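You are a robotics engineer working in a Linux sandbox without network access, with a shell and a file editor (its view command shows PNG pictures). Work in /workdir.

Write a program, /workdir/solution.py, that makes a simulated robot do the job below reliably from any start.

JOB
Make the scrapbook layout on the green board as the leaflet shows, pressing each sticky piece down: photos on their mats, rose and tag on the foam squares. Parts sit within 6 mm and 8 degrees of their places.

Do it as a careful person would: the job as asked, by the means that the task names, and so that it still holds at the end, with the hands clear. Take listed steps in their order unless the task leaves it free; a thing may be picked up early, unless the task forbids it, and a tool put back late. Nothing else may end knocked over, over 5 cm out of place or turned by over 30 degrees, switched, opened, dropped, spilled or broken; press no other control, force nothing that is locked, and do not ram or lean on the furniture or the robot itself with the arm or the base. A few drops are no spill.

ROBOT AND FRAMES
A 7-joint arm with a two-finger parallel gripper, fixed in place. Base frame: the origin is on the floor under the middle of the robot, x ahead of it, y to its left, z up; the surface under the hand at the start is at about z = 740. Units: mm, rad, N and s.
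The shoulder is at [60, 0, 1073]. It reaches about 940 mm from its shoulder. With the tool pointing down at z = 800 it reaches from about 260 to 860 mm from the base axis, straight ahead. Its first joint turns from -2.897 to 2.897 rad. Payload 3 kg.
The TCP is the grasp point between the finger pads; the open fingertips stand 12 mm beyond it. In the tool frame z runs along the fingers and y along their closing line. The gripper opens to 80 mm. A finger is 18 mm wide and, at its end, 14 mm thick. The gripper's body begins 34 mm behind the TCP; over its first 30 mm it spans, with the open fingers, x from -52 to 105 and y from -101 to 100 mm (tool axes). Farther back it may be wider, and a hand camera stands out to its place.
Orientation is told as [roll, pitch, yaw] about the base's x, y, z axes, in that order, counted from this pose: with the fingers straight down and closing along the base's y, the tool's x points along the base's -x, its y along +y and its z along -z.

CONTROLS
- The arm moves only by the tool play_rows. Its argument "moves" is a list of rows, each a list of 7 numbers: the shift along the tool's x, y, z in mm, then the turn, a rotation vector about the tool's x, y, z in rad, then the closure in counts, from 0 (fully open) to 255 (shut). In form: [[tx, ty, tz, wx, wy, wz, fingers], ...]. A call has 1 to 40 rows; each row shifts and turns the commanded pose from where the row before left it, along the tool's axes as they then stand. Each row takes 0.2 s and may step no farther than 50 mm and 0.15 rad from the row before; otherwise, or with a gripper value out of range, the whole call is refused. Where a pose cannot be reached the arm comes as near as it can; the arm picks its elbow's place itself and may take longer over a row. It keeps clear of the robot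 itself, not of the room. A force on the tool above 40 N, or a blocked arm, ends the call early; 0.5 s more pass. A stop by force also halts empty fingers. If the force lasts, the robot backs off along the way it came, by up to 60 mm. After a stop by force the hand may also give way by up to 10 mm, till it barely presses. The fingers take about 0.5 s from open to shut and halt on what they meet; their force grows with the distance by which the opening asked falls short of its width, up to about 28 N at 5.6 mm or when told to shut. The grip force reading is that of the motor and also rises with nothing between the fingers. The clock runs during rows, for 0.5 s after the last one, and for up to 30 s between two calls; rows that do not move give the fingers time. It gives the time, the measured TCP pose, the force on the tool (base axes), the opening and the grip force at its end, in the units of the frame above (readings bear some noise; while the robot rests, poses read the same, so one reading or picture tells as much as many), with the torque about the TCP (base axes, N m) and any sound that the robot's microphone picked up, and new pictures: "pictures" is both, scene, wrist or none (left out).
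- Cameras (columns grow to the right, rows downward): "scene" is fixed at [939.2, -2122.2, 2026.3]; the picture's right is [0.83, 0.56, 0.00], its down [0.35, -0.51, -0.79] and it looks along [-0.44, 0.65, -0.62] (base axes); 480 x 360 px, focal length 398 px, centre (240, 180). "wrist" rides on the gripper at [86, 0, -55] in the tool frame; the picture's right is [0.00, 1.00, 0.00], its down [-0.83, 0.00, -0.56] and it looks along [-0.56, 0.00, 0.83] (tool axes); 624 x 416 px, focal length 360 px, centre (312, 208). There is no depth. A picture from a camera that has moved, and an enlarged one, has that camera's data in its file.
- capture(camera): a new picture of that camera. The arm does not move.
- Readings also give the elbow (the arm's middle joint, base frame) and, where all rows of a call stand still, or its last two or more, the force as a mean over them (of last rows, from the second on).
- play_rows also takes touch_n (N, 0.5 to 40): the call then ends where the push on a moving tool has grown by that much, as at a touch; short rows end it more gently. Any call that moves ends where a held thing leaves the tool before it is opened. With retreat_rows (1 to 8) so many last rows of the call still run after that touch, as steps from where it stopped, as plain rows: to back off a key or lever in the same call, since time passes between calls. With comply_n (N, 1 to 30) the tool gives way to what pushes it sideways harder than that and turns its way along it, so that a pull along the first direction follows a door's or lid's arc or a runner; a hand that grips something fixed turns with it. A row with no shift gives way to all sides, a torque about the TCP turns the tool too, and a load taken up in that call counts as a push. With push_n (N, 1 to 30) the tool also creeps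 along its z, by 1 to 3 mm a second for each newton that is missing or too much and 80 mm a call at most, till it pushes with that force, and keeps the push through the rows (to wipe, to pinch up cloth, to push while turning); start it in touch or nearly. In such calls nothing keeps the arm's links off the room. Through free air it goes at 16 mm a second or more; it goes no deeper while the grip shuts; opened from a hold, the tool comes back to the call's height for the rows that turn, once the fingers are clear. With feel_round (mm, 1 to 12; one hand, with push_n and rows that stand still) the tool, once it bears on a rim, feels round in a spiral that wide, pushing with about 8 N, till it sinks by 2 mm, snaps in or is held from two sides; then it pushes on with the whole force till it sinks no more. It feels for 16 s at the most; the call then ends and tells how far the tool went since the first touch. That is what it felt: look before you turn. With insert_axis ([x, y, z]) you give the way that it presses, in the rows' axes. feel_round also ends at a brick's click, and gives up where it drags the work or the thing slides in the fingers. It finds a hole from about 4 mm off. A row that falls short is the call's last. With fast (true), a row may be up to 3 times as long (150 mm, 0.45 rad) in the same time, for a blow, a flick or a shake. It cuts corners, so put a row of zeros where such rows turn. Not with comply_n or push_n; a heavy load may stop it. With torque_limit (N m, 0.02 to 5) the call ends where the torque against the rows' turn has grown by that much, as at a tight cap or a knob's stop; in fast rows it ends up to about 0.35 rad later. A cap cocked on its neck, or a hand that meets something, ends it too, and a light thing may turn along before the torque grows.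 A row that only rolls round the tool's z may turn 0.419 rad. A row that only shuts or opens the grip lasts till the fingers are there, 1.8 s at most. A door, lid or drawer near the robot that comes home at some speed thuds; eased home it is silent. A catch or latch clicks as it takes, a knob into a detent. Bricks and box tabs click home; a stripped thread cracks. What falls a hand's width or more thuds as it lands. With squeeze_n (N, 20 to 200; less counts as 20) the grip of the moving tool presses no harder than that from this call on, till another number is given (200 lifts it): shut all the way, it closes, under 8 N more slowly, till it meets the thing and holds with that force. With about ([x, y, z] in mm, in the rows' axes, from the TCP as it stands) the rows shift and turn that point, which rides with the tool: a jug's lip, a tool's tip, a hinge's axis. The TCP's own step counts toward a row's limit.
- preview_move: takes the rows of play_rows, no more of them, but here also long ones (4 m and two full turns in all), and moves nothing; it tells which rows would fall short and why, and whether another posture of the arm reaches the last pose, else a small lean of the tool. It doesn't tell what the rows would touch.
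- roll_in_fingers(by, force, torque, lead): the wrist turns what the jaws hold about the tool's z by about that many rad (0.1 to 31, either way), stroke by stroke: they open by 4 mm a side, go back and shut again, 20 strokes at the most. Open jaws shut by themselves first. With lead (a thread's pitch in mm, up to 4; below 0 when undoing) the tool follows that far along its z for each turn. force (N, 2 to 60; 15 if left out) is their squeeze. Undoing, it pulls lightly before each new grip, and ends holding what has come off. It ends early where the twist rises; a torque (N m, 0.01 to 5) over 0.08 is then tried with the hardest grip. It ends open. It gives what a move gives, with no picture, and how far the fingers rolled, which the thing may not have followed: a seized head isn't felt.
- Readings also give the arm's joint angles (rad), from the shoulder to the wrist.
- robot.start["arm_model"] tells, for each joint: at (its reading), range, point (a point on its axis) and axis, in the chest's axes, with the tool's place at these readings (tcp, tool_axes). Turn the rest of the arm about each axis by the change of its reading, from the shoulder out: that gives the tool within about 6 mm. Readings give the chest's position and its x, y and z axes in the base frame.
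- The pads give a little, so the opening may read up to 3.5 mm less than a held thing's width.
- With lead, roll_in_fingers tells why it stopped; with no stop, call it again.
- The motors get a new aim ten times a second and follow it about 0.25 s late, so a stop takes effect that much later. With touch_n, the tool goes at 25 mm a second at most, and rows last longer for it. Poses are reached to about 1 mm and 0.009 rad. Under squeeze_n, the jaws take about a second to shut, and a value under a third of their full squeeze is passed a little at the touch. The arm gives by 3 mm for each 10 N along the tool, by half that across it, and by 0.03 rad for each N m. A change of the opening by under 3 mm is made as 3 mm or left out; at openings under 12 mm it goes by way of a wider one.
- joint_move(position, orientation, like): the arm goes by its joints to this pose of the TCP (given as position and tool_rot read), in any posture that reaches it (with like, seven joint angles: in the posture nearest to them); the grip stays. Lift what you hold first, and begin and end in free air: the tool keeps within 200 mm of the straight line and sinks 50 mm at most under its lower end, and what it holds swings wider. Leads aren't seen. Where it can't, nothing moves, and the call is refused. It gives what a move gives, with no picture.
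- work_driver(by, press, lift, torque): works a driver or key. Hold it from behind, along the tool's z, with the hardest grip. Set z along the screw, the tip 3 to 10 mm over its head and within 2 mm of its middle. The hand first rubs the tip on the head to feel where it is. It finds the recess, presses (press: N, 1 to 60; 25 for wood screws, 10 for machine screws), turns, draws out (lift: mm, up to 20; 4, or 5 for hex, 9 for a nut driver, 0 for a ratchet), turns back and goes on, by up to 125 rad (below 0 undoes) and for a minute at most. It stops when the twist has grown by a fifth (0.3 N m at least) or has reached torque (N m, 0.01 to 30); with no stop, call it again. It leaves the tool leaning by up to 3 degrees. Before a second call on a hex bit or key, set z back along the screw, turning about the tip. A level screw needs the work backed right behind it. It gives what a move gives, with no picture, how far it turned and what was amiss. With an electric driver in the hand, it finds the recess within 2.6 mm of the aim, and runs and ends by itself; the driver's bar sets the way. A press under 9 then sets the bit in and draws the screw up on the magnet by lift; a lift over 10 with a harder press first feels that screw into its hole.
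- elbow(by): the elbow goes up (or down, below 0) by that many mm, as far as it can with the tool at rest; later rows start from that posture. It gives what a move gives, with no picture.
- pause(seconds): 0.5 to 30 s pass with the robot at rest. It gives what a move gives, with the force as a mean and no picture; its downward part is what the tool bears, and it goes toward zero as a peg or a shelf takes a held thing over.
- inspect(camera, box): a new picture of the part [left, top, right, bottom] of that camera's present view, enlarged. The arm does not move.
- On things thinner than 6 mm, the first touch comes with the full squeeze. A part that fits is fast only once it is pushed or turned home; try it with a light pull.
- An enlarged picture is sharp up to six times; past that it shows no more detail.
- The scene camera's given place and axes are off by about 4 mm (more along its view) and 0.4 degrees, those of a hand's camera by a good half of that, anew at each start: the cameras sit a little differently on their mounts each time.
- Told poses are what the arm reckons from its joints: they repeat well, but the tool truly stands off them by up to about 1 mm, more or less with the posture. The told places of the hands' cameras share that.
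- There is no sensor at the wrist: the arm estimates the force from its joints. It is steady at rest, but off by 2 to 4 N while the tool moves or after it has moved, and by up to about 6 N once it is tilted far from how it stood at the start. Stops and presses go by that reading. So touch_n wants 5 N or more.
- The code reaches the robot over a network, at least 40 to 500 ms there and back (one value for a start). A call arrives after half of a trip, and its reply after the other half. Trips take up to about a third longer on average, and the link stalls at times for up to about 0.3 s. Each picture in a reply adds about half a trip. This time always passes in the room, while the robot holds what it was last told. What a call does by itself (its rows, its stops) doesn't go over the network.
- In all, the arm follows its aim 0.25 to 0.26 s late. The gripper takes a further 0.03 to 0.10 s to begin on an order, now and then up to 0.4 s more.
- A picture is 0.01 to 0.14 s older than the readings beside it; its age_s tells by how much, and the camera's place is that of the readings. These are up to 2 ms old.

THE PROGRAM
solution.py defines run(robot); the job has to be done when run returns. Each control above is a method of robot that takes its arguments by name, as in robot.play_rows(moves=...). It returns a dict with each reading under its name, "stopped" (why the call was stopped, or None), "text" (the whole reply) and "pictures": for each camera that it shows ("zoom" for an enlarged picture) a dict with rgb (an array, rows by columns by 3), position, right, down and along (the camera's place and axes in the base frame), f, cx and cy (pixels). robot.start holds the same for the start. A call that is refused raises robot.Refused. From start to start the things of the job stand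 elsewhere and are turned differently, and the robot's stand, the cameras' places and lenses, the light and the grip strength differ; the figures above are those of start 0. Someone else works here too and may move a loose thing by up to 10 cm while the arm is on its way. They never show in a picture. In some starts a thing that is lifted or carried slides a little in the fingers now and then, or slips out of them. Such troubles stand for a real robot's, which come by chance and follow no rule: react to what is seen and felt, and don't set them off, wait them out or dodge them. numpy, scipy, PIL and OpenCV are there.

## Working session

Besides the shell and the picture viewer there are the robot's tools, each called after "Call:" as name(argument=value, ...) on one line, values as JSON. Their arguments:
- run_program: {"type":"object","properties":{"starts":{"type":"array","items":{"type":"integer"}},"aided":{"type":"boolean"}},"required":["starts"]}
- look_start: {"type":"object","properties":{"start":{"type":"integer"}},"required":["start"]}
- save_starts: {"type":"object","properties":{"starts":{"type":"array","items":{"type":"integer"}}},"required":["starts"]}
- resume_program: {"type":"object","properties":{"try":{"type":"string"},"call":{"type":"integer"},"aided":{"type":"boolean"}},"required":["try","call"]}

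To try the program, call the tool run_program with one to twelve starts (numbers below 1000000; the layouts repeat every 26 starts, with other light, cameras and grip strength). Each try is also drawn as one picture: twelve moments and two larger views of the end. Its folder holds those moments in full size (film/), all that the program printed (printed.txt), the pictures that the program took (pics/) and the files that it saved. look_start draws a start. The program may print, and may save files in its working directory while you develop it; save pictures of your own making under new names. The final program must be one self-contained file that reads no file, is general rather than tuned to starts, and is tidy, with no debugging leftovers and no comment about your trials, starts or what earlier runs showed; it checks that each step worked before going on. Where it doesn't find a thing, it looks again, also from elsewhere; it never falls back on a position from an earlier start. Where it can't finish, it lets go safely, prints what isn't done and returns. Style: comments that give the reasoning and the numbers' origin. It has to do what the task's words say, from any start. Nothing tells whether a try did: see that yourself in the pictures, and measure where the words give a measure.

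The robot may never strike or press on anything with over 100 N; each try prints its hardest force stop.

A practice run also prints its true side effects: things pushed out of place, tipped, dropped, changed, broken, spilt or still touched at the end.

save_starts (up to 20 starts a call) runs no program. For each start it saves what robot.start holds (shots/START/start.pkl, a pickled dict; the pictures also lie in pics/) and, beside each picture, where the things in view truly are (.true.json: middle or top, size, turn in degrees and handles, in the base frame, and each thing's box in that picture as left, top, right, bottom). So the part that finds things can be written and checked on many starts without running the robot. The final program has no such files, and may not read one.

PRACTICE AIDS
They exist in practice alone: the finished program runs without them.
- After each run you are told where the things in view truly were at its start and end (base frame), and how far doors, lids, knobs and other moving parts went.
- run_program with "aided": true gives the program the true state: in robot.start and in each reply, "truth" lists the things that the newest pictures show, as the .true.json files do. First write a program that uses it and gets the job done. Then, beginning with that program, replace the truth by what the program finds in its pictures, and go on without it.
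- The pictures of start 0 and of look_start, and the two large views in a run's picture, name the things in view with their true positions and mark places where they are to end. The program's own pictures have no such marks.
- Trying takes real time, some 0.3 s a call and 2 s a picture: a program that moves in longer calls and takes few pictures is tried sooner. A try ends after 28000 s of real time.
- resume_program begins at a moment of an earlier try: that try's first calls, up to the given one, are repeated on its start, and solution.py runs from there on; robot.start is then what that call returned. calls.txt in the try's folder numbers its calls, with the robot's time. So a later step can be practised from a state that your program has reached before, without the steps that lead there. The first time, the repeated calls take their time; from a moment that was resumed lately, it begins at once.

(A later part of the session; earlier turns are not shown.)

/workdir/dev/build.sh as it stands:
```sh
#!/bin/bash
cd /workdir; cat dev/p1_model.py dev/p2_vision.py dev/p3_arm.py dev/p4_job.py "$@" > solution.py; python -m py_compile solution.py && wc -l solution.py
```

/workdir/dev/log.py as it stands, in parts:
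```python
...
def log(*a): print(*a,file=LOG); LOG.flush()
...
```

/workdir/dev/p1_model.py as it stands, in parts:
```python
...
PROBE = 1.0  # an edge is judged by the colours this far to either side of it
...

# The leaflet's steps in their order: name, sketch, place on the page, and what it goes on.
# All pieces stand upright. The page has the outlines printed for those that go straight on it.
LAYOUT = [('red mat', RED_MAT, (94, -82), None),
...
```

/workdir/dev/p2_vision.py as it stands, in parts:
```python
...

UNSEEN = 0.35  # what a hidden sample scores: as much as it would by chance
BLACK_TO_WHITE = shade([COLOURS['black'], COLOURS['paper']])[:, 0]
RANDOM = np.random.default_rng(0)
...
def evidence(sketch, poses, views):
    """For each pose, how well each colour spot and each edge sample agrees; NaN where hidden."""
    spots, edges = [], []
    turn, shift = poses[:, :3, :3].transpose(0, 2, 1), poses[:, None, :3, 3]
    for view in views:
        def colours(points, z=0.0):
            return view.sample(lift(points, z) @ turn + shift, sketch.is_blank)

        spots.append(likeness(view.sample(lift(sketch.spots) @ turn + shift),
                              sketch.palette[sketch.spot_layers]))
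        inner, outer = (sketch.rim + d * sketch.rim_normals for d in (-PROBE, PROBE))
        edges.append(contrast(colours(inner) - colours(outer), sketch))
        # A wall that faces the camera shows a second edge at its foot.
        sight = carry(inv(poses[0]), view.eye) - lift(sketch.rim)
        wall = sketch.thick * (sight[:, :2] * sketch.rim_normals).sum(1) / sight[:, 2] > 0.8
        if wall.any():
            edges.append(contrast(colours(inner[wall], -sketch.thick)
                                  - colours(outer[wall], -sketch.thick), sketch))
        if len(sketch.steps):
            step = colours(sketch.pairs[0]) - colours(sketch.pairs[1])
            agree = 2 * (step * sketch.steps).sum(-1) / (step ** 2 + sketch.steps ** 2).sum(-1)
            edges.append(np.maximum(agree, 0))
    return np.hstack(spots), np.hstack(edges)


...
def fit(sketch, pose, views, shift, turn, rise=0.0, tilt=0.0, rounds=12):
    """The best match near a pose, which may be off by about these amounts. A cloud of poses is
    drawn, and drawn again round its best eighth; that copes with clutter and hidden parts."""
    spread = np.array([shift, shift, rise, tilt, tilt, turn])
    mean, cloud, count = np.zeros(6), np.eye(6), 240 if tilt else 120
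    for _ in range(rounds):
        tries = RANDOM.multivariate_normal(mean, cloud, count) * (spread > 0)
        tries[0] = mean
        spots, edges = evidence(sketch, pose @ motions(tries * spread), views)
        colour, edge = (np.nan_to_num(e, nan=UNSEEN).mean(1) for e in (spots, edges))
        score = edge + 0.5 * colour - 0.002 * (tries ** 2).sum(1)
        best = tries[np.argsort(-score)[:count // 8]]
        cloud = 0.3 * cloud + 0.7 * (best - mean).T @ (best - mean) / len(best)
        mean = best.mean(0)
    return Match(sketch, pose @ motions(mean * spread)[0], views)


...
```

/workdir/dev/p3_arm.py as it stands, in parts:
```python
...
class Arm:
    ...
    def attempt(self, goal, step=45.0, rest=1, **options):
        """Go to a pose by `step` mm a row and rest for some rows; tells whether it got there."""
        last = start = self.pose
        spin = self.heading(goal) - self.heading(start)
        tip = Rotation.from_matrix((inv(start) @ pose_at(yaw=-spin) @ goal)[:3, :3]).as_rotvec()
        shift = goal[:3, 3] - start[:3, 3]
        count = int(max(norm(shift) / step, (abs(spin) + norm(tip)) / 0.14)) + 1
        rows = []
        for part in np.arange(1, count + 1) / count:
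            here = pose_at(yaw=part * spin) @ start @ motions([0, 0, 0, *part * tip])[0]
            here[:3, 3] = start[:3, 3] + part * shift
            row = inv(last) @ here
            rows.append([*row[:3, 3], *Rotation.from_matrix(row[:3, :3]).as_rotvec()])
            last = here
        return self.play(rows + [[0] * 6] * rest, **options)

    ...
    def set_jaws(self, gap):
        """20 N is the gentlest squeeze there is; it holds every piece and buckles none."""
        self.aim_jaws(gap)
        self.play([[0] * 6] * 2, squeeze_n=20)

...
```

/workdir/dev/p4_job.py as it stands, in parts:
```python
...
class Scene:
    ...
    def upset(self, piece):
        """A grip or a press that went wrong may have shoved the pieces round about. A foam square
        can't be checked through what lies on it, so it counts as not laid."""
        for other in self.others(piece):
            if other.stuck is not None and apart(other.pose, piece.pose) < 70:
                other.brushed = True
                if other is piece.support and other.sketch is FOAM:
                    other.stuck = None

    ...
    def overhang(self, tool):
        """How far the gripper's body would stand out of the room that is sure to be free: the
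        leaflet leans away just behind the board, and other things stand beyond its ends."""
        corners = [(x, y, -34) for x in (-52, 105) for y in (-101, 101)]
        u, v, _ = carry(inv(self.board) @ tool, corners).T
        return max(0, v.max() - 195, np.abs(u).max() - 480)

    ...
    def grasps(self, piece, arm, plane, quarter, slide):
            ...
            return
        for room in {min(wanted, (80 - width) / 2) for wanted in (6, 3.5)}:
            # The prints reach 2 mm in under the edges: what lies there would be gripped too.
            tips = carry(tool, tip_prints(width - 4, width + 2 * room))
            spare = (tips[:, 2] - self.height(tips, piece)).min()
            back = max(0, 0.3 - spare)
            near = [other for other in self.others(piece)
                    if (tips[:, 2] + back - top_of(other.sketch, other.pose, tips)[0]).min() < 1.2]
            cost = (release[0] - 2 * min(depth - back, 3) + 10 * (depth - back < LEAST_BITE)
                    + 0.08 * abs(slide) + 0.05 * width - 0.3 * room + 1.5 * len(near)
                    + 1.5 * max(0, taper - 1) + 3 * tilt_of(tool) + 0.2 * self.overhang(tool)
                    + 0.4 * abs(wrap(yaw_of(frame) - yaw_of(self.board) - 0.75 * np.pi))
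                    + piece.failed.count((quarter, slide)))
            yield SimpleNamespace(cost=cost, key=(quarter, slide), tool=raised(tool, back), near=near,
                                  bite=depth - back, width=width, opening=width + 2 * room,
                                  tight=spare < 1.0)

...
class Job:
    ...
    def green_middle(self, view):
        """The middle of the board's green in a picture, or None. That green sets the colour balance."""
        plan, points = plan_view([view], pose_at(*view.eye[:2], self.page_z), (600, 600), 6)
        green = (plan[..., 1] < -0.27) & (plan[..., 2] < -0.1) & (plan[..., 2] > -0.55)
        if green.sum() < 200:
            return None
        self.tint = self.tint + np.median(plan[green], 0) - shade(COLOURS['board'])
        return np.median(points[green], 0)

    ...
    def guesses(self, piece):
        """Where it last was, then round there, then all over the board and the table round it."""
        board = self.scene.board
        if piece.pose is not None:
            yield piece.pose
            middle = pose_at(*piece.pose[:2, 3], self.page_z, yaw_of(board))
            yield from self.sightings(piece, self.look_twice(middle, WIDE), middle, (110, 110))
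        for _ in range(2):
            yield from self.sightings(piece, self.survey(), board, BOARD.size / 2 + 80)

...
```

```bash
cd /workdir && cp dev/p2_vision.py dev/old_p2_045.py && cp dev/p3_arm.py dev/old_p3_045.py && cp dev/p4_job.py dev/old_p4_045.py && cp dev/p1_model.py dev/old_p1_045.py && python - <<'EOF'
import re
def sub(path, old, new):
    s = open(path).read()
    assert s.count(old) == 1, (path, old, s.count(old))
    open(path, 'w').write(s.replace(old, new))

p1, p2, p3, p4 = ('dev/p1_model.py', 'dev/p2_vision.py', 'dev/p3_arm.py', 'dev/p4_job.py')

sub(p1, '''# The leaflet's steps in their order: name, sketch, place on the page, and what it goes on.
''', '''# The leaflet's steps in their order: name, sketch, place in the page's frame, and what it goes on.
''')

sub(p2, '''UNSEEN = 0.35  # what a hidden sample scores: as much as it would by chance
''', '''# Scores run from 0 to 1. A thing in plain view makes 0.6 to 0.9, a chance likeness about 0.35. The
# limits for believing a match lie between the two, and lower where the thing is far or half hidden.
UNSEEN = 0.35  # what a hidden sample scores: as much as it would by chance
''')
sub(p2, '''        wall = sketch.thick * (sight[:, :2] * sketch.rim_normals).sum(1) / sight[:, 2] > 0.8
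''', '''        wall = sketch.thick * (sight[:, :2] * sketch.rim_normals).sum(1) / sight[:, 2] > 0.8 * PROBE
''')
sub(p2, '''        score = edge + 0.5 * colour - 0.002 * (tries ** 2).sum(1)
''', '''        # Edges pin a thing down more sharply than colours; the last term only settles ties.
        score = edge + 0.5 * colour - 0.002 * (tries ** 2).sum(1)
''')

sub(p3, '''        """20 N is the gentlest squeeze there is; it holds every piece and buckles none."""
''', '''        """Work the jaws at rest, with the gentlest squeeze there is so that card does not buckle."""
''')
sub(p3, '''        """Go to a pose by `step` mm a row and rest for some rows; tells whether it got there."""
''', '''        """Go to a pose by `step` mm a row and rest for some rows; tells whether it got there.
        45 mm and 0.14 rad are just under a row's limits."""
''')

sub(p4, '''            cost = (release[0] - 2 * min(depth - back, 3)''', '''            # The weights only rank the grips: one point is as bad as half a millimetre less of bite.
            # Its last terms keep the hand near the heading it looks from, and off grips that failed.
            cost = (release[0] - 2 * min(depth - back, 3)''')
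sub(p4, '''        green = (plan[..., 1] < -0.27) & (plan[..., 2] < -0.1) & (plan[..., 2] > -0.55)
        if green.sum() < 200:
''', '''        # The board's hue is (-0.44, -0.29), give or take a colour cast; 200 cells are 3 % of it.
        green = (plan[..., 1] < -0.27) & (plan[..., 2] < -0.1) & (plan[..., 2] > -0.55)
        if green.sum() < 200:
''')
sub(p4, '''        """Where it last was, then round there, then all over the board and the table round it."""
''', '''        """Where it last was, then round there (someone may have moved it by 100 mm), then all over
        the board and the table round it."""
''')
sub(p4, '''        """A grip or a press that went wrong may have shoved the pieces round about. A foam square
        can't be checked through what lies on it, so it counts as not laid."""
''', '''        """A grip or a press that went wrong may have shoved the pieces within a piece's length of
        it. A foam square can't be checked through what lies on it, so it counts as not laid."""
''')
sub(p4, '''        leaflet leans away just behind the board, and other things stand beyond its ends."""
''', '''        leaflet leans away 35 mm behind the board, and other things stand 100 mm beyond its ends."""
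''')
EOF
python - <<'EOF'
import numpy as np
r,g,b=np.log(np.array([57,94,68.])+10); print(r-g,b-g, 200*36/(760*320))
EOF
awk 'length>105 {print FILENAME": "FNR": "length}' dev/p1_model.py dev/p2_vision.py dev/p3_arm.py dev/p4_job.py
```

```text
-0.43969827975040676 -0.2876820724517808 0.029605263157894735
```

```bash
cd /workdir && python - <<'EOF'
p4='dev/p4_job.py'
s=open(p4).read()
old='''        """How far the gripper's body would stand out of the room that is sure to be free: the
        leaflet leans away 35 mm behind the board, and other things stand 100 mm beyond its ends."""
'''
new='''        """How far the gripper's body would stand out of the free room round the board: 35 mm behind
        it, where the leaflet leans away, and 100 mm beyond its ends, where other things stand."""
'''
assert s.count(old)==1
open(p4,'w').write(s.replace(old,new))
EOF
dev/build.sh && (python -m pyflakes solution.py 2>/dev/null; grep -n -i -E 'open\(|pickle|truth|debug|trial|run 0|earlier' solution.py); awk 'length>105 {print FNR": "length}' solution.py; cp solution.py dev/clean_046.py; python -c "print([2002+i for i in range(12)], [(2002+i)%26 for i in range(12)])"
```

```text
1358 solution.py
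[2002, 2003, 2004, 2005, 2006, 2007, 2008, 2009, 2010, 2011, 2012, 2013] [0, 1, 2, 3, 4, 5, 6, 7, 8, 9, 10, 11]
```

Call:
run_program(starts=[2002,2003,2004,2005,2006,2007,2008,2009,2010,2011,2012,2013], aided=false)

```text
start 2002: the program ran to its end; ended at 407 s after 280 calls; force stops 0; side effects: none; picture: runs/046_start2002/film.png
truly, at the start (base frame, mm): grey photo mat middle [170.0, 707.0, 754.0], turned -45.0 degrees; azalea photo middle [244.0, 633.0, 754.0], turned -45.0 degrees; red photo mat middle [99.0, 629.0, 754.0], turned -45.0 degrees; lake photo middle [32.0, 562.0, 754.0], turned -45.0 degrees; large foam square middle [177.0, 552.0, 755.0], turned -45.0 degrees; large foam square middle [410.0, 177.0, 755.0], turned -45.0 degrees; chipboard rose middle [110.0, 491.0, 754.0], turned -45.0 degrees; journaling tag middle [506.0, 117.0, 754.0], turned -45.0 degrees; leaf sprig middle [495.0, 226.0, 754.0], turned -45.0 degrees; letter p tile middle [658.0, 255.0, 754.0], turned -45.0 degrees; letter a tile middle [562.0, 350.0, 754.0], turned -45.0 degrees; letter r tile middle [594.0, 191.0, 754.0], turned -45.0 degrees; letter k tile middle [610.0, 302.0, 754.0], turned -45.0 degrees; facing page middle [339.0, 410.0, 747.0], turned -45.0 degrees; green project board middle [339.0, 410.0, 746.0], turned -45.0 degrees
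truly, at the end (base frame, mm): grey photo mat middle [311.0, 376.0, 748.0], turned -46.0 degrees; azalea photo middle [310.0, 377.0, 750.0], turned -45.0 degrees; red photo mat middle [349.0, 286.0, 748.0], turned -45.0 degrees; lake photo middle [349.0, 286.0, 750.0], turned -45.0 degrees; chipboard rose middle [294.0, 435.0, 753.0], turned -45.0 degrees; journaling tag middle [389.0, 327.0, 753.0], turned -44.0 degrees; leaf sprig middle [236.0, 394.0, 748.0], turned -46.0 degrees; letter p tile middle [368.0, 444.0, 749.0], turned -45.0 degrees; letter a tile middle [398.0, 413.0, 749.0], turned -46.0 degrees; letter r tile middle [427.0, 384.0, 749.0], turned -45.0 degrees; letter k tile middle [458.0, 353.0, 749.0], turned -45.0 degrees; facing page middle [340.0, 411.0, 747.0], turned -45.0 degrees; green project board middle [339.0, 410.0, 746.0], turned -45.0 degrees; scrapbook layout leaflet middle [567.0, 632.0, 873.0], turned -51.0 degrees
All pieces are pressed down on their places.

start 2003: the program ran to its end; ended at 533 s after 295 calls; force stops 0; side effects: none; picture: runs/046_start2003/film.png
truly, at the start (base frame, mm): grey photo mat middle [170.0, 636.0, 754.0], turned -45.0 degrees; azalea photo middle [244.0, 562.0, 754.0], turned -45.0 degrees; red photo mat middle [99.0, 559.0, 754.0], turned -45.0 degrees; lake photo middle [32.0, 491.0, 754.0], turned -45.0 degrees; large foam square middle [410.0, 106.0, 755.0], turned -45.0 degrees; journaling tag middle [506.0, 46.0, 754.0], turned -45.0 degrees; leaf sprig middle [495.0, 156.0, 754.0], turned -45.0 degrees; letter p tile middle [658.0, 184.0, 754.0], turned -45.0 degrees; letter a tile middle [562.0, 279.0, 754.0], turned -45.0 degrees; letter r tile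 middle [594.0, 120.0, 754.0], turned -45.0 degrees; letter k tile middle [610.0, 231.0, 754.0], turned -45.0 degrees; facing page middle [339.0, 339.0, 747.0], turned -45.0 degrees; green project board middle [339.0, 339.0, 746.0], turned -45.0 degrees; scrapbook layout leaflet middle [515.0, 583.0, 873.0], turned -51.0 degrees
truly, at the end (base frame, mm): grey photo mat middle [313.0, 304.0, 748.0], turned -45.0 degrees; azalea photo middle [310.0, 303.0, 750.0], turned -45.0 degrees; red photo mat middle [351.0, 215.0, 748.0], turned -45.0 degrees; lake photo middle [350.0, 216.0, 750.0], turned -45.0 degrees; chipboard rose middle [296.0, 364.0, 753.0], turned -44.0 degrees; journaling tag middle [388.0, 256.0, 754.0], turned -45.0 degrees; leaf sprig middle [236.0, 323.0, 748.0], turned -45.0 degrees; letter p tile middle [368.0, 373.0, 749.0], turned -45.0 degrees; letter a tile middle [398.0, 342.0, 749.0], turned -46.0 degrees; letter r tile middle [428.0, 313.0, 749.0], turned -45.0 degrees; letter k tile middle [459.0, 282.0, 749.0], turned -45.0 degrees; facing page middle [340.0, 340.0, 747.0], turned -45.0 degrees; green project board middle [339.0, 339.0, 746.0], turned -45.0 degrees; scrapbook layout leaflet middle [515.0, 583.0, 873.0], turned -51.0 degrees
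All pieces are pressed down on their places.

start 2004: the program ran to its end; ended at 410 s after 284 calls; force stops 0; side effects: none; picture: runs/046_start2004/film.png
truly, at the start (base frame, mm): grey photo mat middle [670.0, 530.0, 754.0], turned -90.0 degrees; azalea photo middle [670.0, 425.0, 754.0], turned -90.0 degrees; red photo mat middle [565.0, 525.0, 754.0], turned -90.0 degrees; lake photo middle [470.0, 525.0, 754.0], turned -90.0 degrees; large foam square middle [565.0, 415.0, 755.0], turned -90.0 degrees; large foam square middle [465.0, -15.0, 755.0], turned -90.0 degrees; chipboard rose middle [475.0, 420.0, 754.0], turned -90.0 degrees; journaling tag middle [490.0, -125.0, 754.0], turned -90.0 degrees; leaf sprig middle [560.0, -40.0, 754.0], turned -90.0 degrees; letter p tile middle [695.0, -135.0, 754.0], turned -90.0 degrees; letter a tile middle [695.0, 0.0, 754.0], turned -90.0 degrees; letter r tile middle [605.0, -135.0, 754.0], turned -90.0 degrees; letter k tile middle [695.0, -68.0, 754.0], turned -90.0 degrees; facing page middle [580.0, 200.0, 747.0], turned -90.0 degrees; green project board middle [580.0, 200.0, 746.0], turned -90.0 degrees
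truly, at the end (base frame, mm): grey photo mat middle [536.0, 196.0, 748.0], turned -90.0 degrees; azalea photo middle [535.0, 196.0, 750.0], turned -90.0 degrees; red photo mat middle [499.0, 107.0, 748.0], turned -90.0 degrees; lake photo middle [498.0, 108.0, 750.0], turned -90.0 degrees; chipboard rose middle [566.0, 249.0, 753.0], turned -90.0 degrees; journaling tag middle [555.0, 107.0, 753.0], turned -90.0 degrees; leaf sprig middle [496.0, 263.0, 748.0], turned -91.0 degrees; letter p tile middle [624.0, 206.0, 749.0], turned -90.0 degrees; letter a tile middle [624.0, 162.0, 749.0], turned -90.0 degrees; letter r tile middle [624.0, 120.0, 749.0], turned -89.0 degrees; letter k tile middle [624.0, 76.0, 749.0], turned -89.0 degrees; facing page middle [581.0, 201.0, 747.0], turned -90.0 degrees; green project board middle [580.0, 200.0, 746.0], turned -90.0 degrees; scrapbook layout leaflet middle [884.0, 322.0, 873.0], turned -87.0 degrees
All pieces are pressed down on their places.

start 2005: the program ran to its end; ended at 470 s after 282 calls; force stops 0; side effects: none; picture: runs/046_start2005/film.png
truly, at the start (base frame, mm): grey photo mat middle [570.0, 480.0, 754.0], turned -90.0 degrees; azalea photo middle [570.0, 375.0, 754.0], turned -90.0 degrees; red photo mat middle [465.0, 475.0, 754.0], turned -90.0 degrees; lake photo middle [370.0, 475.0, 754.0], turned -90.0 degrees; large foam square middle [465.0, 365.0, 755.0], turned -90.0 degrees; chipboard rose middle [375.0, 370.0, 754.0], turned -90.0 degrees; journaling tag middle [390.0, -175.0, 754.0], turned -90.0 degrees
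truly, at the end (base frame, mm): grey photo mat middle [436.0, 145.0, 748.0], turned -89.0 degrees; azalea photo middle [435.0, 145.0, 750.0], turned -90.0 degrees; red photo mat middle [399.0, 57.0, 748.0], turned -91.0 degrees; lake photo middle [399.0, 57.0, 750.0], turned -89.0 degrees; chipboard rose middle [465.0, 199.0, 753.0], turned -90.0 degrees; journaling tag middle [455.0, 56.0, 753.0], turned -90.0 degrees; leaf sprig middle [395.0, 212.0, 748.0], turned -91.0 degrees; letter p tile middle [524.0, 154.0, 749.0], turned -90.0 degrees; letter a tile middle [523.0, 112.0, 749.0], turned -90.0 degrees; letter r tile middle [523.0, 68.0, 749.0], turned -90.0 degrees; letter k tile middle [524.0, 25.0, 749.0], turned -90.0 degrees; facing page middle [481.0, 150.0, 747.0], turned -90.0 degrees; green project board middle [480.0, 150.0, 746.0], turned -90.0 degrees; scrapbook layout leaflet middle [803.0, 239.0, 873.0], turned -85.0 degrees
All pieces are pressed down on their places.

start 2006: the program ran to its end; ended at 545 s after 331 calls; force stops 0; side effects: none; picture: runs/046_start2006/film.png
truly, at the start (base frame, mm): grey photo mat middle [570.0, 530.0, 754.0], turned -90.0 degrees; azalea photo middle [570.0, 425.0, 754.0], turned -90.0 degrees; red photo mat middle [465.0, 525.0, 754.0], turned -90.0 degrees; lake photo middle [370.0, 525.0, 754.0], turned -90.0 degrees; large foam square middle [465.0, 415.0, 755.0], turned -90.0 degrees; large foam square middle [365.0, -15.0, 755.0], turned -90.0 degrees; chipboard rose middle [375.0, 420.0, 754.0], turned -90.0 degrees; journaling tag middle [390.0, -125.0, 754.0], turned -90.0 degrees; leaf sprig middle [460.0, -40.0, 754.0], turned -90.0 degrees; letter a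 tile middle [595.0, 0.0, 754.0], turned -90.0 degrees; letter k tile middle [595.0, -68.0, 754.0], turned -90.0 degrees; facing page middle [480.0, 200.0, 747.0], turned -90.0 degrees; green project board middle [480.0, 200.0, 746.0], turned -90.0 degrees; scrapbook layout leaflet middle [781.0, 214.0, 873.0], turned -91.0 degrees
truly, at the end (base frame, mm): grey photo mat middle [436.0, 196.0, 748.0], turned -90.0 degrees; azalea photo middle [436.0, 196.0, 750.0], turned -90.0 degrees; red photo mat middle [400.0, 108.0, 748.0], turned -90.0 degrees; lake photo middle [400.0, 107.0, 750.0], turned -89.0 degrees; chipboard rose middle [464.0, 251.0, 753.0], turned -90.0 degrees; journaling tag middle [456.0, 107.0, 753.0], turned -89.0 degrees; leaf sprig middle [394.0, 263.0, 748.0], turned -91.0 degrees; letter p tile middle [524.0, 205.0, 749.0], turned -91.0 degrees; letter a tile middle [524.0, 162.0, 749.0], turned -90.0 degrees; letter r tile middle [524.0, 120.0, 749.0], turned -91.0 degrees; letter k tile middle [523.0, 76.0, 749.0], turned -91.0 degrees; facing page middle [481.0, 201.0, 747.0], turned -90.0 degrees; green project board middle [480.0, 200.0, 746.0], turned -90.0 degrees; scrapbook layout leaflet middle [781.0, 214.0, 873.0], turned -91.0 degrees
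All pieces are pressed down on their places.

start 2007: the program ran to its end; ended at 418 s after 290 calls; force stops 0; side effects: none; picture: runs/046_start2007/film.png
truly, at the start (base frame, mm): grey photo mat middle [170.0, 778.0, 754.0], turned -45.0 degrees; azalea photo middle [244.0, 704.0, 754.0], turned -45.0 degrees; red photo mat middle [99.0, 700.0, 754.0], turned -45.0 degrees; lake photo middle [32.0, 633.0, 754.0], turned -45.0 degrees; large foam square middle [177.0, 622.0, 755.0], turned -45.0 degrees; large foam square middle [410.0, 247.0, 755.0], turned -45.0 degrees; chipboard rose middle [110.0, 562.0, 754.0], turned -45.0 degrees; journaling tag middle [506.0, 187.0, 754.0], turned -45.0 degrees; leaf sprig middle [495.0, 297.0, 754.0], turned -45.0 degrees; letter a tile middle [562.0, 421.0, 754.0], turned -45.0 degrees
truly, at the end (base frame, mm): grey photo mat middle [312.0, 446.0, 748.0], turned -45.0 degrees; azalea photo middle [312.0, 446.0, 750.0], turned -45.0 degrees; red photo mat middle [349.0, 357.0, 748.0], turned -46.0 degrees; lake photo middle [348.0, 358.0, 750.0], turned -45.0 degrees; chipboard rose middle [294.0, 505.0, 753.0], turned -45.0 degrees; journaling tag middle [390.0, 397.0, 753.0], turned -45.0 degrees; leaf sprig middle [236.0, 464.0, 748.0], turned -46.0 degrees; letter p tile middle [368.0, 515.0, 749.0], turned -43.0 degrees; letter a tile middle [398.0, 484.0, 749.0], turned -45.0 degrees; letter r tile middle [429.0, 454.0, 749.0], turned -46.0 degrees; letter k tile middle [458.0, 424.0, 749.0], turned -45.0 degrees; facing page middle [340.0, 482.0, 747.0], turned -45.0 degrees; green project board middle [339.0, 481.0, 746.0], turned -45.0 degrees; scrapbook layout leaflet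 middle [528.0, 763.0, 873.0], turned -41.0 degrees
All pieces are pressed down on their places.

start 2008: the program ran to its end; ended at 495 s after 330 calls; force stops 0; side effects: none; picture: runs/046_start2008/film.png
truly, at the start (base frame, mm): grey photo mat middle [134.0, 813.0, 754.0], turned -45.0 degrees; azalea photo middle [209.0, 739.0, 754.0], turned -45.0 degrees; red photo mat middle [64.0, 735.0, 754.0], turned -45.0 degrees; lake photo middle [-4.0, 668.0, 754.0], turned -45.0 degrees; large foam square middle [141.0, 658.0, 755.0], turned -45.0 degrees; large foam square middle [375.0, 283.0, 755.0], turned -45.0 degrees; journaling tag middle [470.0, 223.0, 754.0], turned -45.0 degrees; leaf sprig middle [460.0, 332.0, 754.0], turned -45.0 degrees; letter p tile middle [622.0, 361.0, 754.0], turned -45.0 degrees; letter a tile middle [527.0, 456.0, 754.0], turned -45.0 degrees; letter r tile middle [559.0, 297.0, 754.0], turned -45.0 degrees; letter k tile middle [575.0, 408.0, 754.0], turned -45.0 degrees; facing page middle [304.0, 516.0, 747.0], turned -45.0 degrees; green project board middle [304.0, 516.0, 746.0], turned -45.0 degrees
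truly, at the end (base frame, mm): grey photo mat middle [276.0, 481.0, 748.0], turned -45.0 degrees; azalea photo middle [276.0, 481.0, 750.0], turned -44.0 degrees; red photo mat middle [315.0, 392.0, 748.0], turned -45.0 degrees; lake photo middle [315.0, 393.0, 750.0], turned -45.0 degrees; chipboard rose middle [259.0, 542.0, 753.0], turned -45.0 degrees; journaling tag middle [353.0, 433.0, 753.0], turned -45.0 degrees; leaf sprig middle [200.0, 500.0, 748.0], turned -45.0 degrees; letter p tile middle [332.0, 550.0, 749.0], turned -45.0 degrees; letter a tile middle [362.0, 520.0, 749.0], turned -44.0 degrees; letter r tile middle [392.0, 490.0, 749.0], turned -46.0 degrees; letter k tile middle [423.0, 459.0, 749.0], turned -46.0 degrees; facing page middle [305.0, 517.0, 747.0], turned -45.0 degrees; green project board middle [304.0, 516.0, 746.0], turned -45.0 degrees; scrapbook layout leaflet middle [551.0, 741.0, 873.0], turned -40.0 degrees
All pieces are pressed down on their places.

start 2009: the program ran to its end; ended at 499 s after 308 calls; force stops 0; side effects: none; picture: runs/046_start2009/film.png
truly, at the start (base frame, mm): grey photo mat middle [276.0, 742.0, 754.0], turned -45.0 degrees; azalea photo middle [350.0, 668.0, 754.0], turned -45.0 degrees; red photo mat middle [205.0, 665.0, 754.0], turned -45.0 degrees; large foam square middle [516.0, 212.0, 755.0], turned -45.0 degrees; journaling tag middle [612.0, 152.0, 754.0], turned -45.0 degrees; leaf sprig middle [601.0, 262.0, 754.0], turned -45.0 degrees; letter p tile middle [764.0, 290.0, 754.0], turned -45.0 degrees; letter a tile middle [668.0, 385.0, 754.0], turned -45.0 degrees; letter r tile middle [700.0, 226.0, 754.0], turned -45.0 degrees; letter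 k tile middle [716.0, 337.0, 754.0], turned -45.0 degrees; facing page middle [445.0, 445.0, 747.0], turned -45.0 degrees; green project board middle [445.0, 445.0, 746.0], turned -45.0 degrees
truly, at the end (base frame, mm): grey photo mat middle [417.0, 412.0, 748.0], turned -45.0 degrees; azalea photo middle [417.0, 413.0, 750.0], turned -44.0 degrees; red photo mat middle [454.0, 323.0, 748.0], turned -45.0 degrees; lake photo middle [454.0, 324.0, 750.0], turned -46.0 degrees; chipboard rose middle [399.0, 470.0, 753.0], turned -45.0 degrees; journaling tag middle [493.0, 362.0, 753.0], turned -45.0 degrees; leaf sprig middle [341.0, 430.0, 748.0], turned -45.0 degrees; letter p tile middle [473.0, 480.0, 749.0], turned -45.0 degrees; letter a tile middle [503.0, 450.0, 749.0], turned -44.0 degrees; letter r tile middle [533.0, 420.0, 749.0], turned -45.0 degrees; letter k tile middle [564.0, 389.0, 749.0], turned -45.0 degrees; facing page middle [445.0, 447.0, 747.0], turned -45.0 degrees; green project board middle [446.0, 446.0, 746.0], turned -45.0 degrees; scrapbook layout leaflet middle [721.0, 635.0, 873.0], turned -29.0 degrees
All pieces are pressed down on their places.

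start 2010: the program ran to its end; ended at 425 s after 301 calls; force stops 0; side effects: none; picture: runs/046_start2010/film.png
truly, at the start (base frame, mm): grey photo mat middle [620.0, 480.0, 754.0], turned -90.0 degrees; azalea photo middle [620.0, 375.0, 754.0], turned -90.0 degrees; red photo mat middle [515.0, 475.0, 754.0], turned -90.0 degrees; lake photo middle [420.0, 475.0, 754.0], turned -90.0 degrees; large foam square middle [515.0, 365.0, 755.0], turned -90.0 degrees; large foam square middle [415.0, -65.0, 755.0], turned -90.0 degrees; chipboard rose middle [425.0, 370.0, 754.0], turned -90.0 degrees; journaling tag middle [440.0, -175.0, 754.0], turned -90.0 degrees; leaf sprig middle [510.0, -90.0, 754.0], turned -90.0 degrees; letter p tile middle [645.0, -185.0, 754.0], turned -90.0 degrees; letter a tile middle [645.0, -50.0, 754.0], turned -90.0 degrees; letter k tile middle [645.0, -118.0, 754.0], turned -90.0 degrees; facing page middle [530.0, 150.0, 747.0], turned -90.0 degrees; green project board middle [530.0, 150.0, 746.0], turned -90.0 degrees
truly, at the end (base frame, mm): grey photo mat middle [486.0, 145.0, 748.0], turned -90.0 degrees; azalea photo middle [485.0, 146.0, 750.0], turned -90.0 degrees; red photo mat middle [449.0, 55.0, 748.0], turned -90.0 degrees; lake photo middle [448.0, 56.0, 750.0], turned -91.0 degrees; chipboard rose middle [515.0, 200.0, 753.0], turned -90.0 degrees; journaling tag middle [503.0, 55.0, 753.0], turned -90.0 degrees; leaf sprig middle [446.0, 212.0, 748.0], turned -91.0 degrees; letter p tile middle [573.0, 153.0, 749.0], turned -90.0 degrees; letter a tile middle [573.0, 111.0, 749.0], turned -90.0 degrees; letter r tile middle [572.0, 69.0, 749.0], turned -90.0 degrees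; letter k tile middle [573.0, 25.0, 749.0], turned -90.0 degrees; facing page middle [530.0, 150.0, 747.0], turned -90.0 degrees; green project board middle [530.0, 150.0, 746.0], turned -90.0 degrees; scrapbook layout leaflet middle [863.0, 235.0, 873.0], turned -83.0 degrees
All pieces are pressed down on their places.

start 2011: the program ran to its end; ended at 445 s after 309 calls; force stops 0; side effects: none; picture: runs/046_start2011/film.png
truly, at the start (base frame, mm): grey photo mat middle [276.0, 742.0, 754.0], turned -45.0 degrees; azalea photo middle [350.0, 668.0, 754.0], turned -45.0 degrees; red photo mat middle [205.0, 665.0, 754.0], turned -45.0 degrees; lake photo middle [138.0, 598.0, 754.0], turned -45.0 degrees; large foam square middle [283.0, 587.0, 755.0], turned -45.0 degrees; large foam square middle [516.0, 212.0, 755.0], turned -45.0 degrees; chipboard rose middle [216.0, 527.0, 754.0], turned -45.0 degrees; journaling tag middle [612.0, 152.0, 754.0], turned -45.0 degrees; leaf sprig middle [601.0, 262.0, 754.0], turned -45.0 degrees; letter p tile middle [764.0, 290.0, 754.0], turned -45.0 degrees; letter a tile middle [668.0, 385.0, 754.0], turned -45.0 degrees; letter r tile middle [700.0, 226.0, 754.0], turned -45.0 degrees; letter k tile middle [716.0, 337.0, 754.0], turned -45.0 degrees
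truly, at the end (base frame, mm): grey photo mat middle [418.0, 411.0, 748.0], turned -45.0 degrees; azalea photo middle [417.0, 410.0, 750.0], turned -45.0 degrees; red photo mat middle [455.0, 320.0, 748.0], turned -44.0 degrees; lake photo middle [454.0, 322.0, 750.0], turned -45.0 degrees; chipboard rose middle [400.0, 470.0, 753.0], turned -45.0 degrees; journaling tag middle [494.0, 363.0, 753.0], turned -45.0 degrees; leaf sprig middle [342.0, 429.0, 748.0], turned -46.0 degrees; letter p tile middle [474.0, 480.0, 749.0], turned -48.0 degrees; letter a tile middle [504.0, 449.0, 749.0], turned -44.0 degrees; letter r tile middle [533.0, 419.0, 749.0], turned -45.0 degrees; letter k tile middle [563.0, 388.0, 749.0], turned -44.0 degrees; facing page middle [446.0, 446.0, 747.0], turned -45.0 degrees; green project board middle [445.0, 446.0, 746.0], turned -45.0 degrees; scrapbook layout leaflet middle [621.0, 717.0, 873.0], turned -45.0 degrees
All pieces are pressed down on their places.

start 2012: the program ran to its end; ended at 441 s after 282 calls; force stops 0; side effects: none; picture: runs/046_start2012/film.png
truly, at the start (base frame, mm): grey photo mat middle [240.0, 778.0, 754.0], turned -45.0 degrees; azalea photo middle [315.0, 704.0, 754.0], turned -45.0 degrees; red photo mat middle [170.0, 700.0, 754.0], turned -45.0 degrees; lake photo middle [103.0, 633.0, 754.0], turned -45.0 degrees; large foam square middle [247.0, 622.0, 755.0], turned -45.0 degrees; large foam square middle [481.0, 247.0, 755.0], turned -45.0 degrees; chipboard rose middle [180.0, 562.0, 754.0], turned -45.0 degrees; journaling tag middle [576.0, 187.0, 754.0], turned -45.0 degrees; leaf sprig middle [566.0, 297.0, 754.0], turned -45.0 degrees; letter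 a tile middle [633.0, 421.0, 754.0], turned -45.0 degrees; facing page middle [410.0, 481.0, 747.0], turned -45.0 degrees; green project board middle [410.0, 481.0, 746.0], turned -45.0 degrees
truly, at the end (base frame, mm): grey photo mat middle [384.0, 448.0, 748.0], turned -45.0 degrees; azalea photo middle [384.0, 447.0, 750.0], turned -45.0 degrees; red photo mat middle [419.0, 358.0, 748.0], turned -45.0 degrees; lake photo middle [419.0, 359.0, 750.0], turned -44.0 degrees; chipboard rose middle [364.0, 508.0, 753.0], turned -44.0 degrees; journaling tag middle [461.0, 397.0, 753.0], turned -45.0 degrees; leaf sprig middle [308.0, 465.0, 748.0], turned -46.0 degrees; letter p tile middle [439.0, 516.0, 749.0], turned -46.0 degrees; letter a tile middle [469.0, 485.0, 749.0], turned -45.0 degrees; letter r tile middle [499.0, 455.0, 749.0], turned -45.0 degrees; letter k tile middle [530.0, 424.0, 749.0], turned -45.0 degrees; facing page middle [411.0, 483.0, 747.0], turned -45.0 degrees; green project board middle [410.0, 481.0, 746.0], turned -45.0 degrees; scrapbook layout leaflet middle [540.0, 772.0, 873.0], turned -46.0 degrees
All pieces are pressed down on their places.

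start 2013: the program ran to its end; ended at 432 s after 288 calls; force stops 0; side effects: none; picture: runs/046_start2013/film.png
truly, at the start (base frame, mm): grey photo mat middle [276.0, 742.0, 754.0], turned -45.0 degrees; red photo mat middle [205.0, 665.0, 754.0], turned -45.0 degrees; large foam square middle [516.0, 212.0, 755.0], turned -45.0 degrees; journaling tag middle [612.0, 152.0, 754.0], turned -45.0 degrees; leaf sprig middle [601.0, 262.0, 754.0], turned -45.0 degrees; letter p tile middle [764.0, 290.0, 754.0], turned -45.0 degrees; letter a tile middle [668.0, 385.0, 754.0], turned -45.0 degrees; letter r tile middle [700.0, 226.0, 754.0], turned -45.0 degrees; letter k tile middle [716.0, 337.0, 754.0], turned -45.0 degrees
truly, at the end (base frame, mm): grey photo mat middle [417.0, 409.0, 748.0], turned -45.0 degrees; azalea photo middle [415.0, 408.0, 750.0], turned -44.0 degrees; red photo mat middle [452.0, 320.0, 748.0], turned -46.0 degrees; lake photo middle [453.0, 320.0, 750.0], turned -46.0 degrees; chipboard rose middle [400.0, 468.0, 753.0], turned -45.0 degrees; journaling tag middle [493.0, 359.0, 753.0], turned -45.0 degrees; leaf sprig middle [340.0, 428.0, 748.0], turned -45.0 degrees; letter p tile middle [473.0, 477.0, 749.0], turned -46.0 degrees; letter a tile middle [504.0, 446.0, 749.0], turned -46.0 degrees; letter r tile middle [532.0, 416.0, 749.0], turned -46.0 degrees; letter k tile middle [564.0, 385.0, 749.0], turned -46.0 degrees; facing page middle [445.0, 444.0, 747.0], turned -45.0 degrees; green project board middle [446.0, 446.0, 746.0], turned -45.0 degrees; scrapbook layout leaflet middle [708.0, 617.0, 873.0], turned -53.0 degrees
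All pieces are pressed down on their places.
```

```bash
cd /workdir && ls runs/046_start2006 && cat > dev/chk.py <<'EOF'
import sys, numpy as np
T=[('grey',5,-45,748),('azalea',5,-45,750),('red',94,-82,748),('lake',94,-82,750),('rose',-50,-16,753),('tag',94,-26,753),('sprig',-62,-86,748),('P',-4,42,749),('A',39,42,749),('R',82,42,749),('K',125,42,749)]
for line in open(sys.argv[1]):
    if not line.strip(): continue
    name,*items=line.split('|')
    v=[list(map(float,i.split())) for i in items]
    page,board=v[11],v[12]
    out=[]
    for ref in (page,board):
        a=np.radians(ref[3]); R=np.array([[np.cos(a),-np.sin(a)],[np.sin(a),np.cos(a)]])
        e=[(np.linalg.norm(np.array(p[:2])-ref[:2]-R@t[1:3]),t[0]) for p,t in zip(v,T)]
        out.append('%.1f mm (%s)'%max(e))
    print(name,'worst vs page',out[0],' vs board',out[1],' turn',max(abs(p[3]-page[3]) for p in v[:11]),' dz',max(abs(p[2]-t[3]) for p,t in zip(v,T)))
EOF
cat > dev/end046.txt <<'EOF'
2002|311 376 748 -46|310 377 750 -45|349 286 748 -45|349 286 750 -45|294 435 753 -45|389 327 753 -44|236 394 748 -46|368 444 749 -45|398 413 749 -46|427 384 749 -45|458 353 749 -45|340 411 747 -45|339 410 746 -45
2003|313 304 748 -45|310 303 750 -45|351 215 748 -45|350 216 750 -45|296 364 753 -44|388 256 754 -45|236 323 748 -45|368 373 749 -45|398 342 749 -46|428 313 749 -45|459 282 749 -45|340 340 747 -45|339 339 746 -45
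2004|536 196 748 -90|535 196 750 -90|499 107 748 -90|498 108 750 -90|566 249 753 -90|555 107 753 -90|496 263 748 -91|624 206 749 -90|624 162 749 -90|624 120 749 -89|624 76 749 -89|581 201 747 -90|580 200 746 -90
2005|436 145 748 -89|435 145 750 -90|399 57 748 -91|399 57 750 -89|465 199 753 -90|455 56 753 -90|395 212 748 -91|524 154 749 -90|523 112 749 -90|523 68 749 -90|524 25 749 -90|481 150 747 -90|480 150 746 -90
2006|436 196 748 -90|436 196 750 -90|400 108 748 -90|400 107 750 -89|464 251 753 -90|456 107 753 -89|394 263 748 -91|524 205 749 -91|524 162 749 -90|524 120 749 -91|523 76 749 -91|481 201 747 -90|480 200 746 -90
2007|312 446 748 -45|312 446 750 -45|349 357 748 -46|348 358 750 -45|294 505 753 -45|390 397 753 -45|236 464 748 -46|368 515 749 -43|398 484 749 -45|429 454 749 -46|458 424 749 -45|340 482 747 -45|339 481 746 -45
2008|276 481 748 -45|276 481 750 -44|315 392 748 -45|315 393 750 -45|259 542 753 -45|353 433 753 -45|200 500 748 -45|332 550 749 -45|362 520 749 -44|392 490 749 -46|423 459 749 -46|305 517 747 -45|304 516 746 -45
2009|417 412 748 -45|417 413 750 -44|454 323 748 -45|454 324 750 -46|399 470 753 -45|493 362 753 -45|341 430 748 -45|473 480 749 -45|503 450 749 -44|533 420 749 -45|564 389 749 -45|445 447 747 -45|446 446 746 -45
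2010|486 145 748 -90|485 146 750 -90|449 55 748 -90|448 56 750 -91|515 200 753 -90|503 55 753 -90|446 212 748 -91|573 153 749 -90|573 111 749 -90|572 69 749 -90|573 25 749 -90|530 150 747 -90|530 150 746 -90
2011|418 411 748 -45|417 410 750 -45|455 320 748 -44|454 322 750 -45|400 470 753 -45|494 363 753 -45|342 429 748 -46|474 480 749 -48|504 449 749 -44|533 419 749 -45|563 388 749 -44|446 446 747 -45|445 446 746 -45
2012|384 448 748 -45|384 447 750 -45|419 358 748 -45|419 359 750 -44|364 508 753 -44|461 397 753 -45|308 465 748 -46|439 516 749 -46|469 485 749 -45|499 455 749 -45|530 424 749 -45|411 483 747 -45|410 481 746 -45
2013|417 409 748 -45|415 408 750 -44|452 320 748 -46|453 320 750 -46|400 468 753 -45|493 359 753 -45|340 428 748 -45|473 477 749 -46|504 446 749 -46|532 416 749 -46|564 385 749 -46|445 444 747 -45|446 446 746 -45
EOF
python dev/chk.py dev/end046.txt; head -30 runs/046_start2006/calls.txt | cut -c1-220
```

```text
calls.txt
film
film.png
pics
printed.txt
solution.py
2002 worst vs page 2.2 mm (azalea)  vs board 2.7 mm (tag)  turn 1.0  dz 0.0
2003 worst vs page 2.7 mm (rose)  vs board 3.8 mm (rose)  turn 1.0  dz 1.0
2004 worst vs page 2.2 mm (rose)  vs board 2.8 mm (P)  turn 1.0  dz 0.0
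2005 worst vs page 1.0 mm (rose)  vs board 2.0 mm (P)  turn 1.0  dz 0.0
2006 worst vs page 1.4 mm (red)  vs board 2.8 mm (red)  turn 1.0  dz 0.0
2007 worst vs page 1.9 mm (tag)  vs board 3.0 mm (tag)  turn 2.0  dz 0.0
2008 worst vs page 1.6 mm (red)  vs board 2.9 mm (lake)  turn 1.0  dz 0.0
2009 worst vs page 1.5 mm (lake)  vs board 2.5 mm (lake)  turn 1.0  dz 0.0
2010 worst vs page 2.0 mm (sprig)  vs board 2.0 mm (sprig)  turn 1.0  dz 0.0
2011 worst vs page 1.9 mm (P)  vs board 2.6 mm (P)  turn 3.0  dz 0.0
2012 worst vs page 2.2 mm (tag)  vs board 3.3 mm (grey)  turn 1.0  dz 0.0
2013 worst vs page 1.8 mm (azalea)  vs board 3.8 mm (azalea)  turn 1.0  dz 0.0
1 0.1 s capture
2 2.9 s play_rows
3 3.2 s capture
4 6.8 s play_rows
5 12.3 s play_rows
6 13.2 s play_rows
7 14.6 s play_rows
8 15.8 s play_rows
9 17.3 s play_rows
10 18.6 s play_rows
11 18.9 s capture
12 22.4 s play_rows
13 22.6 s capture
14 28.6 s play_rows
15 28.9 s capture
16 31.4 s play_rows
17 31.6 s capture
18 33.9 s play_rows
19 34.2 s capture
20 49.1 s play_rows
21 49.4 s capture
22 51.1 s play_rows
23 52.8 s play_rows
24 54.6 s play_rows
25 56.0 s play_rows
26 60.3 s play_rows
27 60.6 s capture
28 62.4 s play_rows
29 63.8 s play_rows
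30 65.1 s play_rows
```

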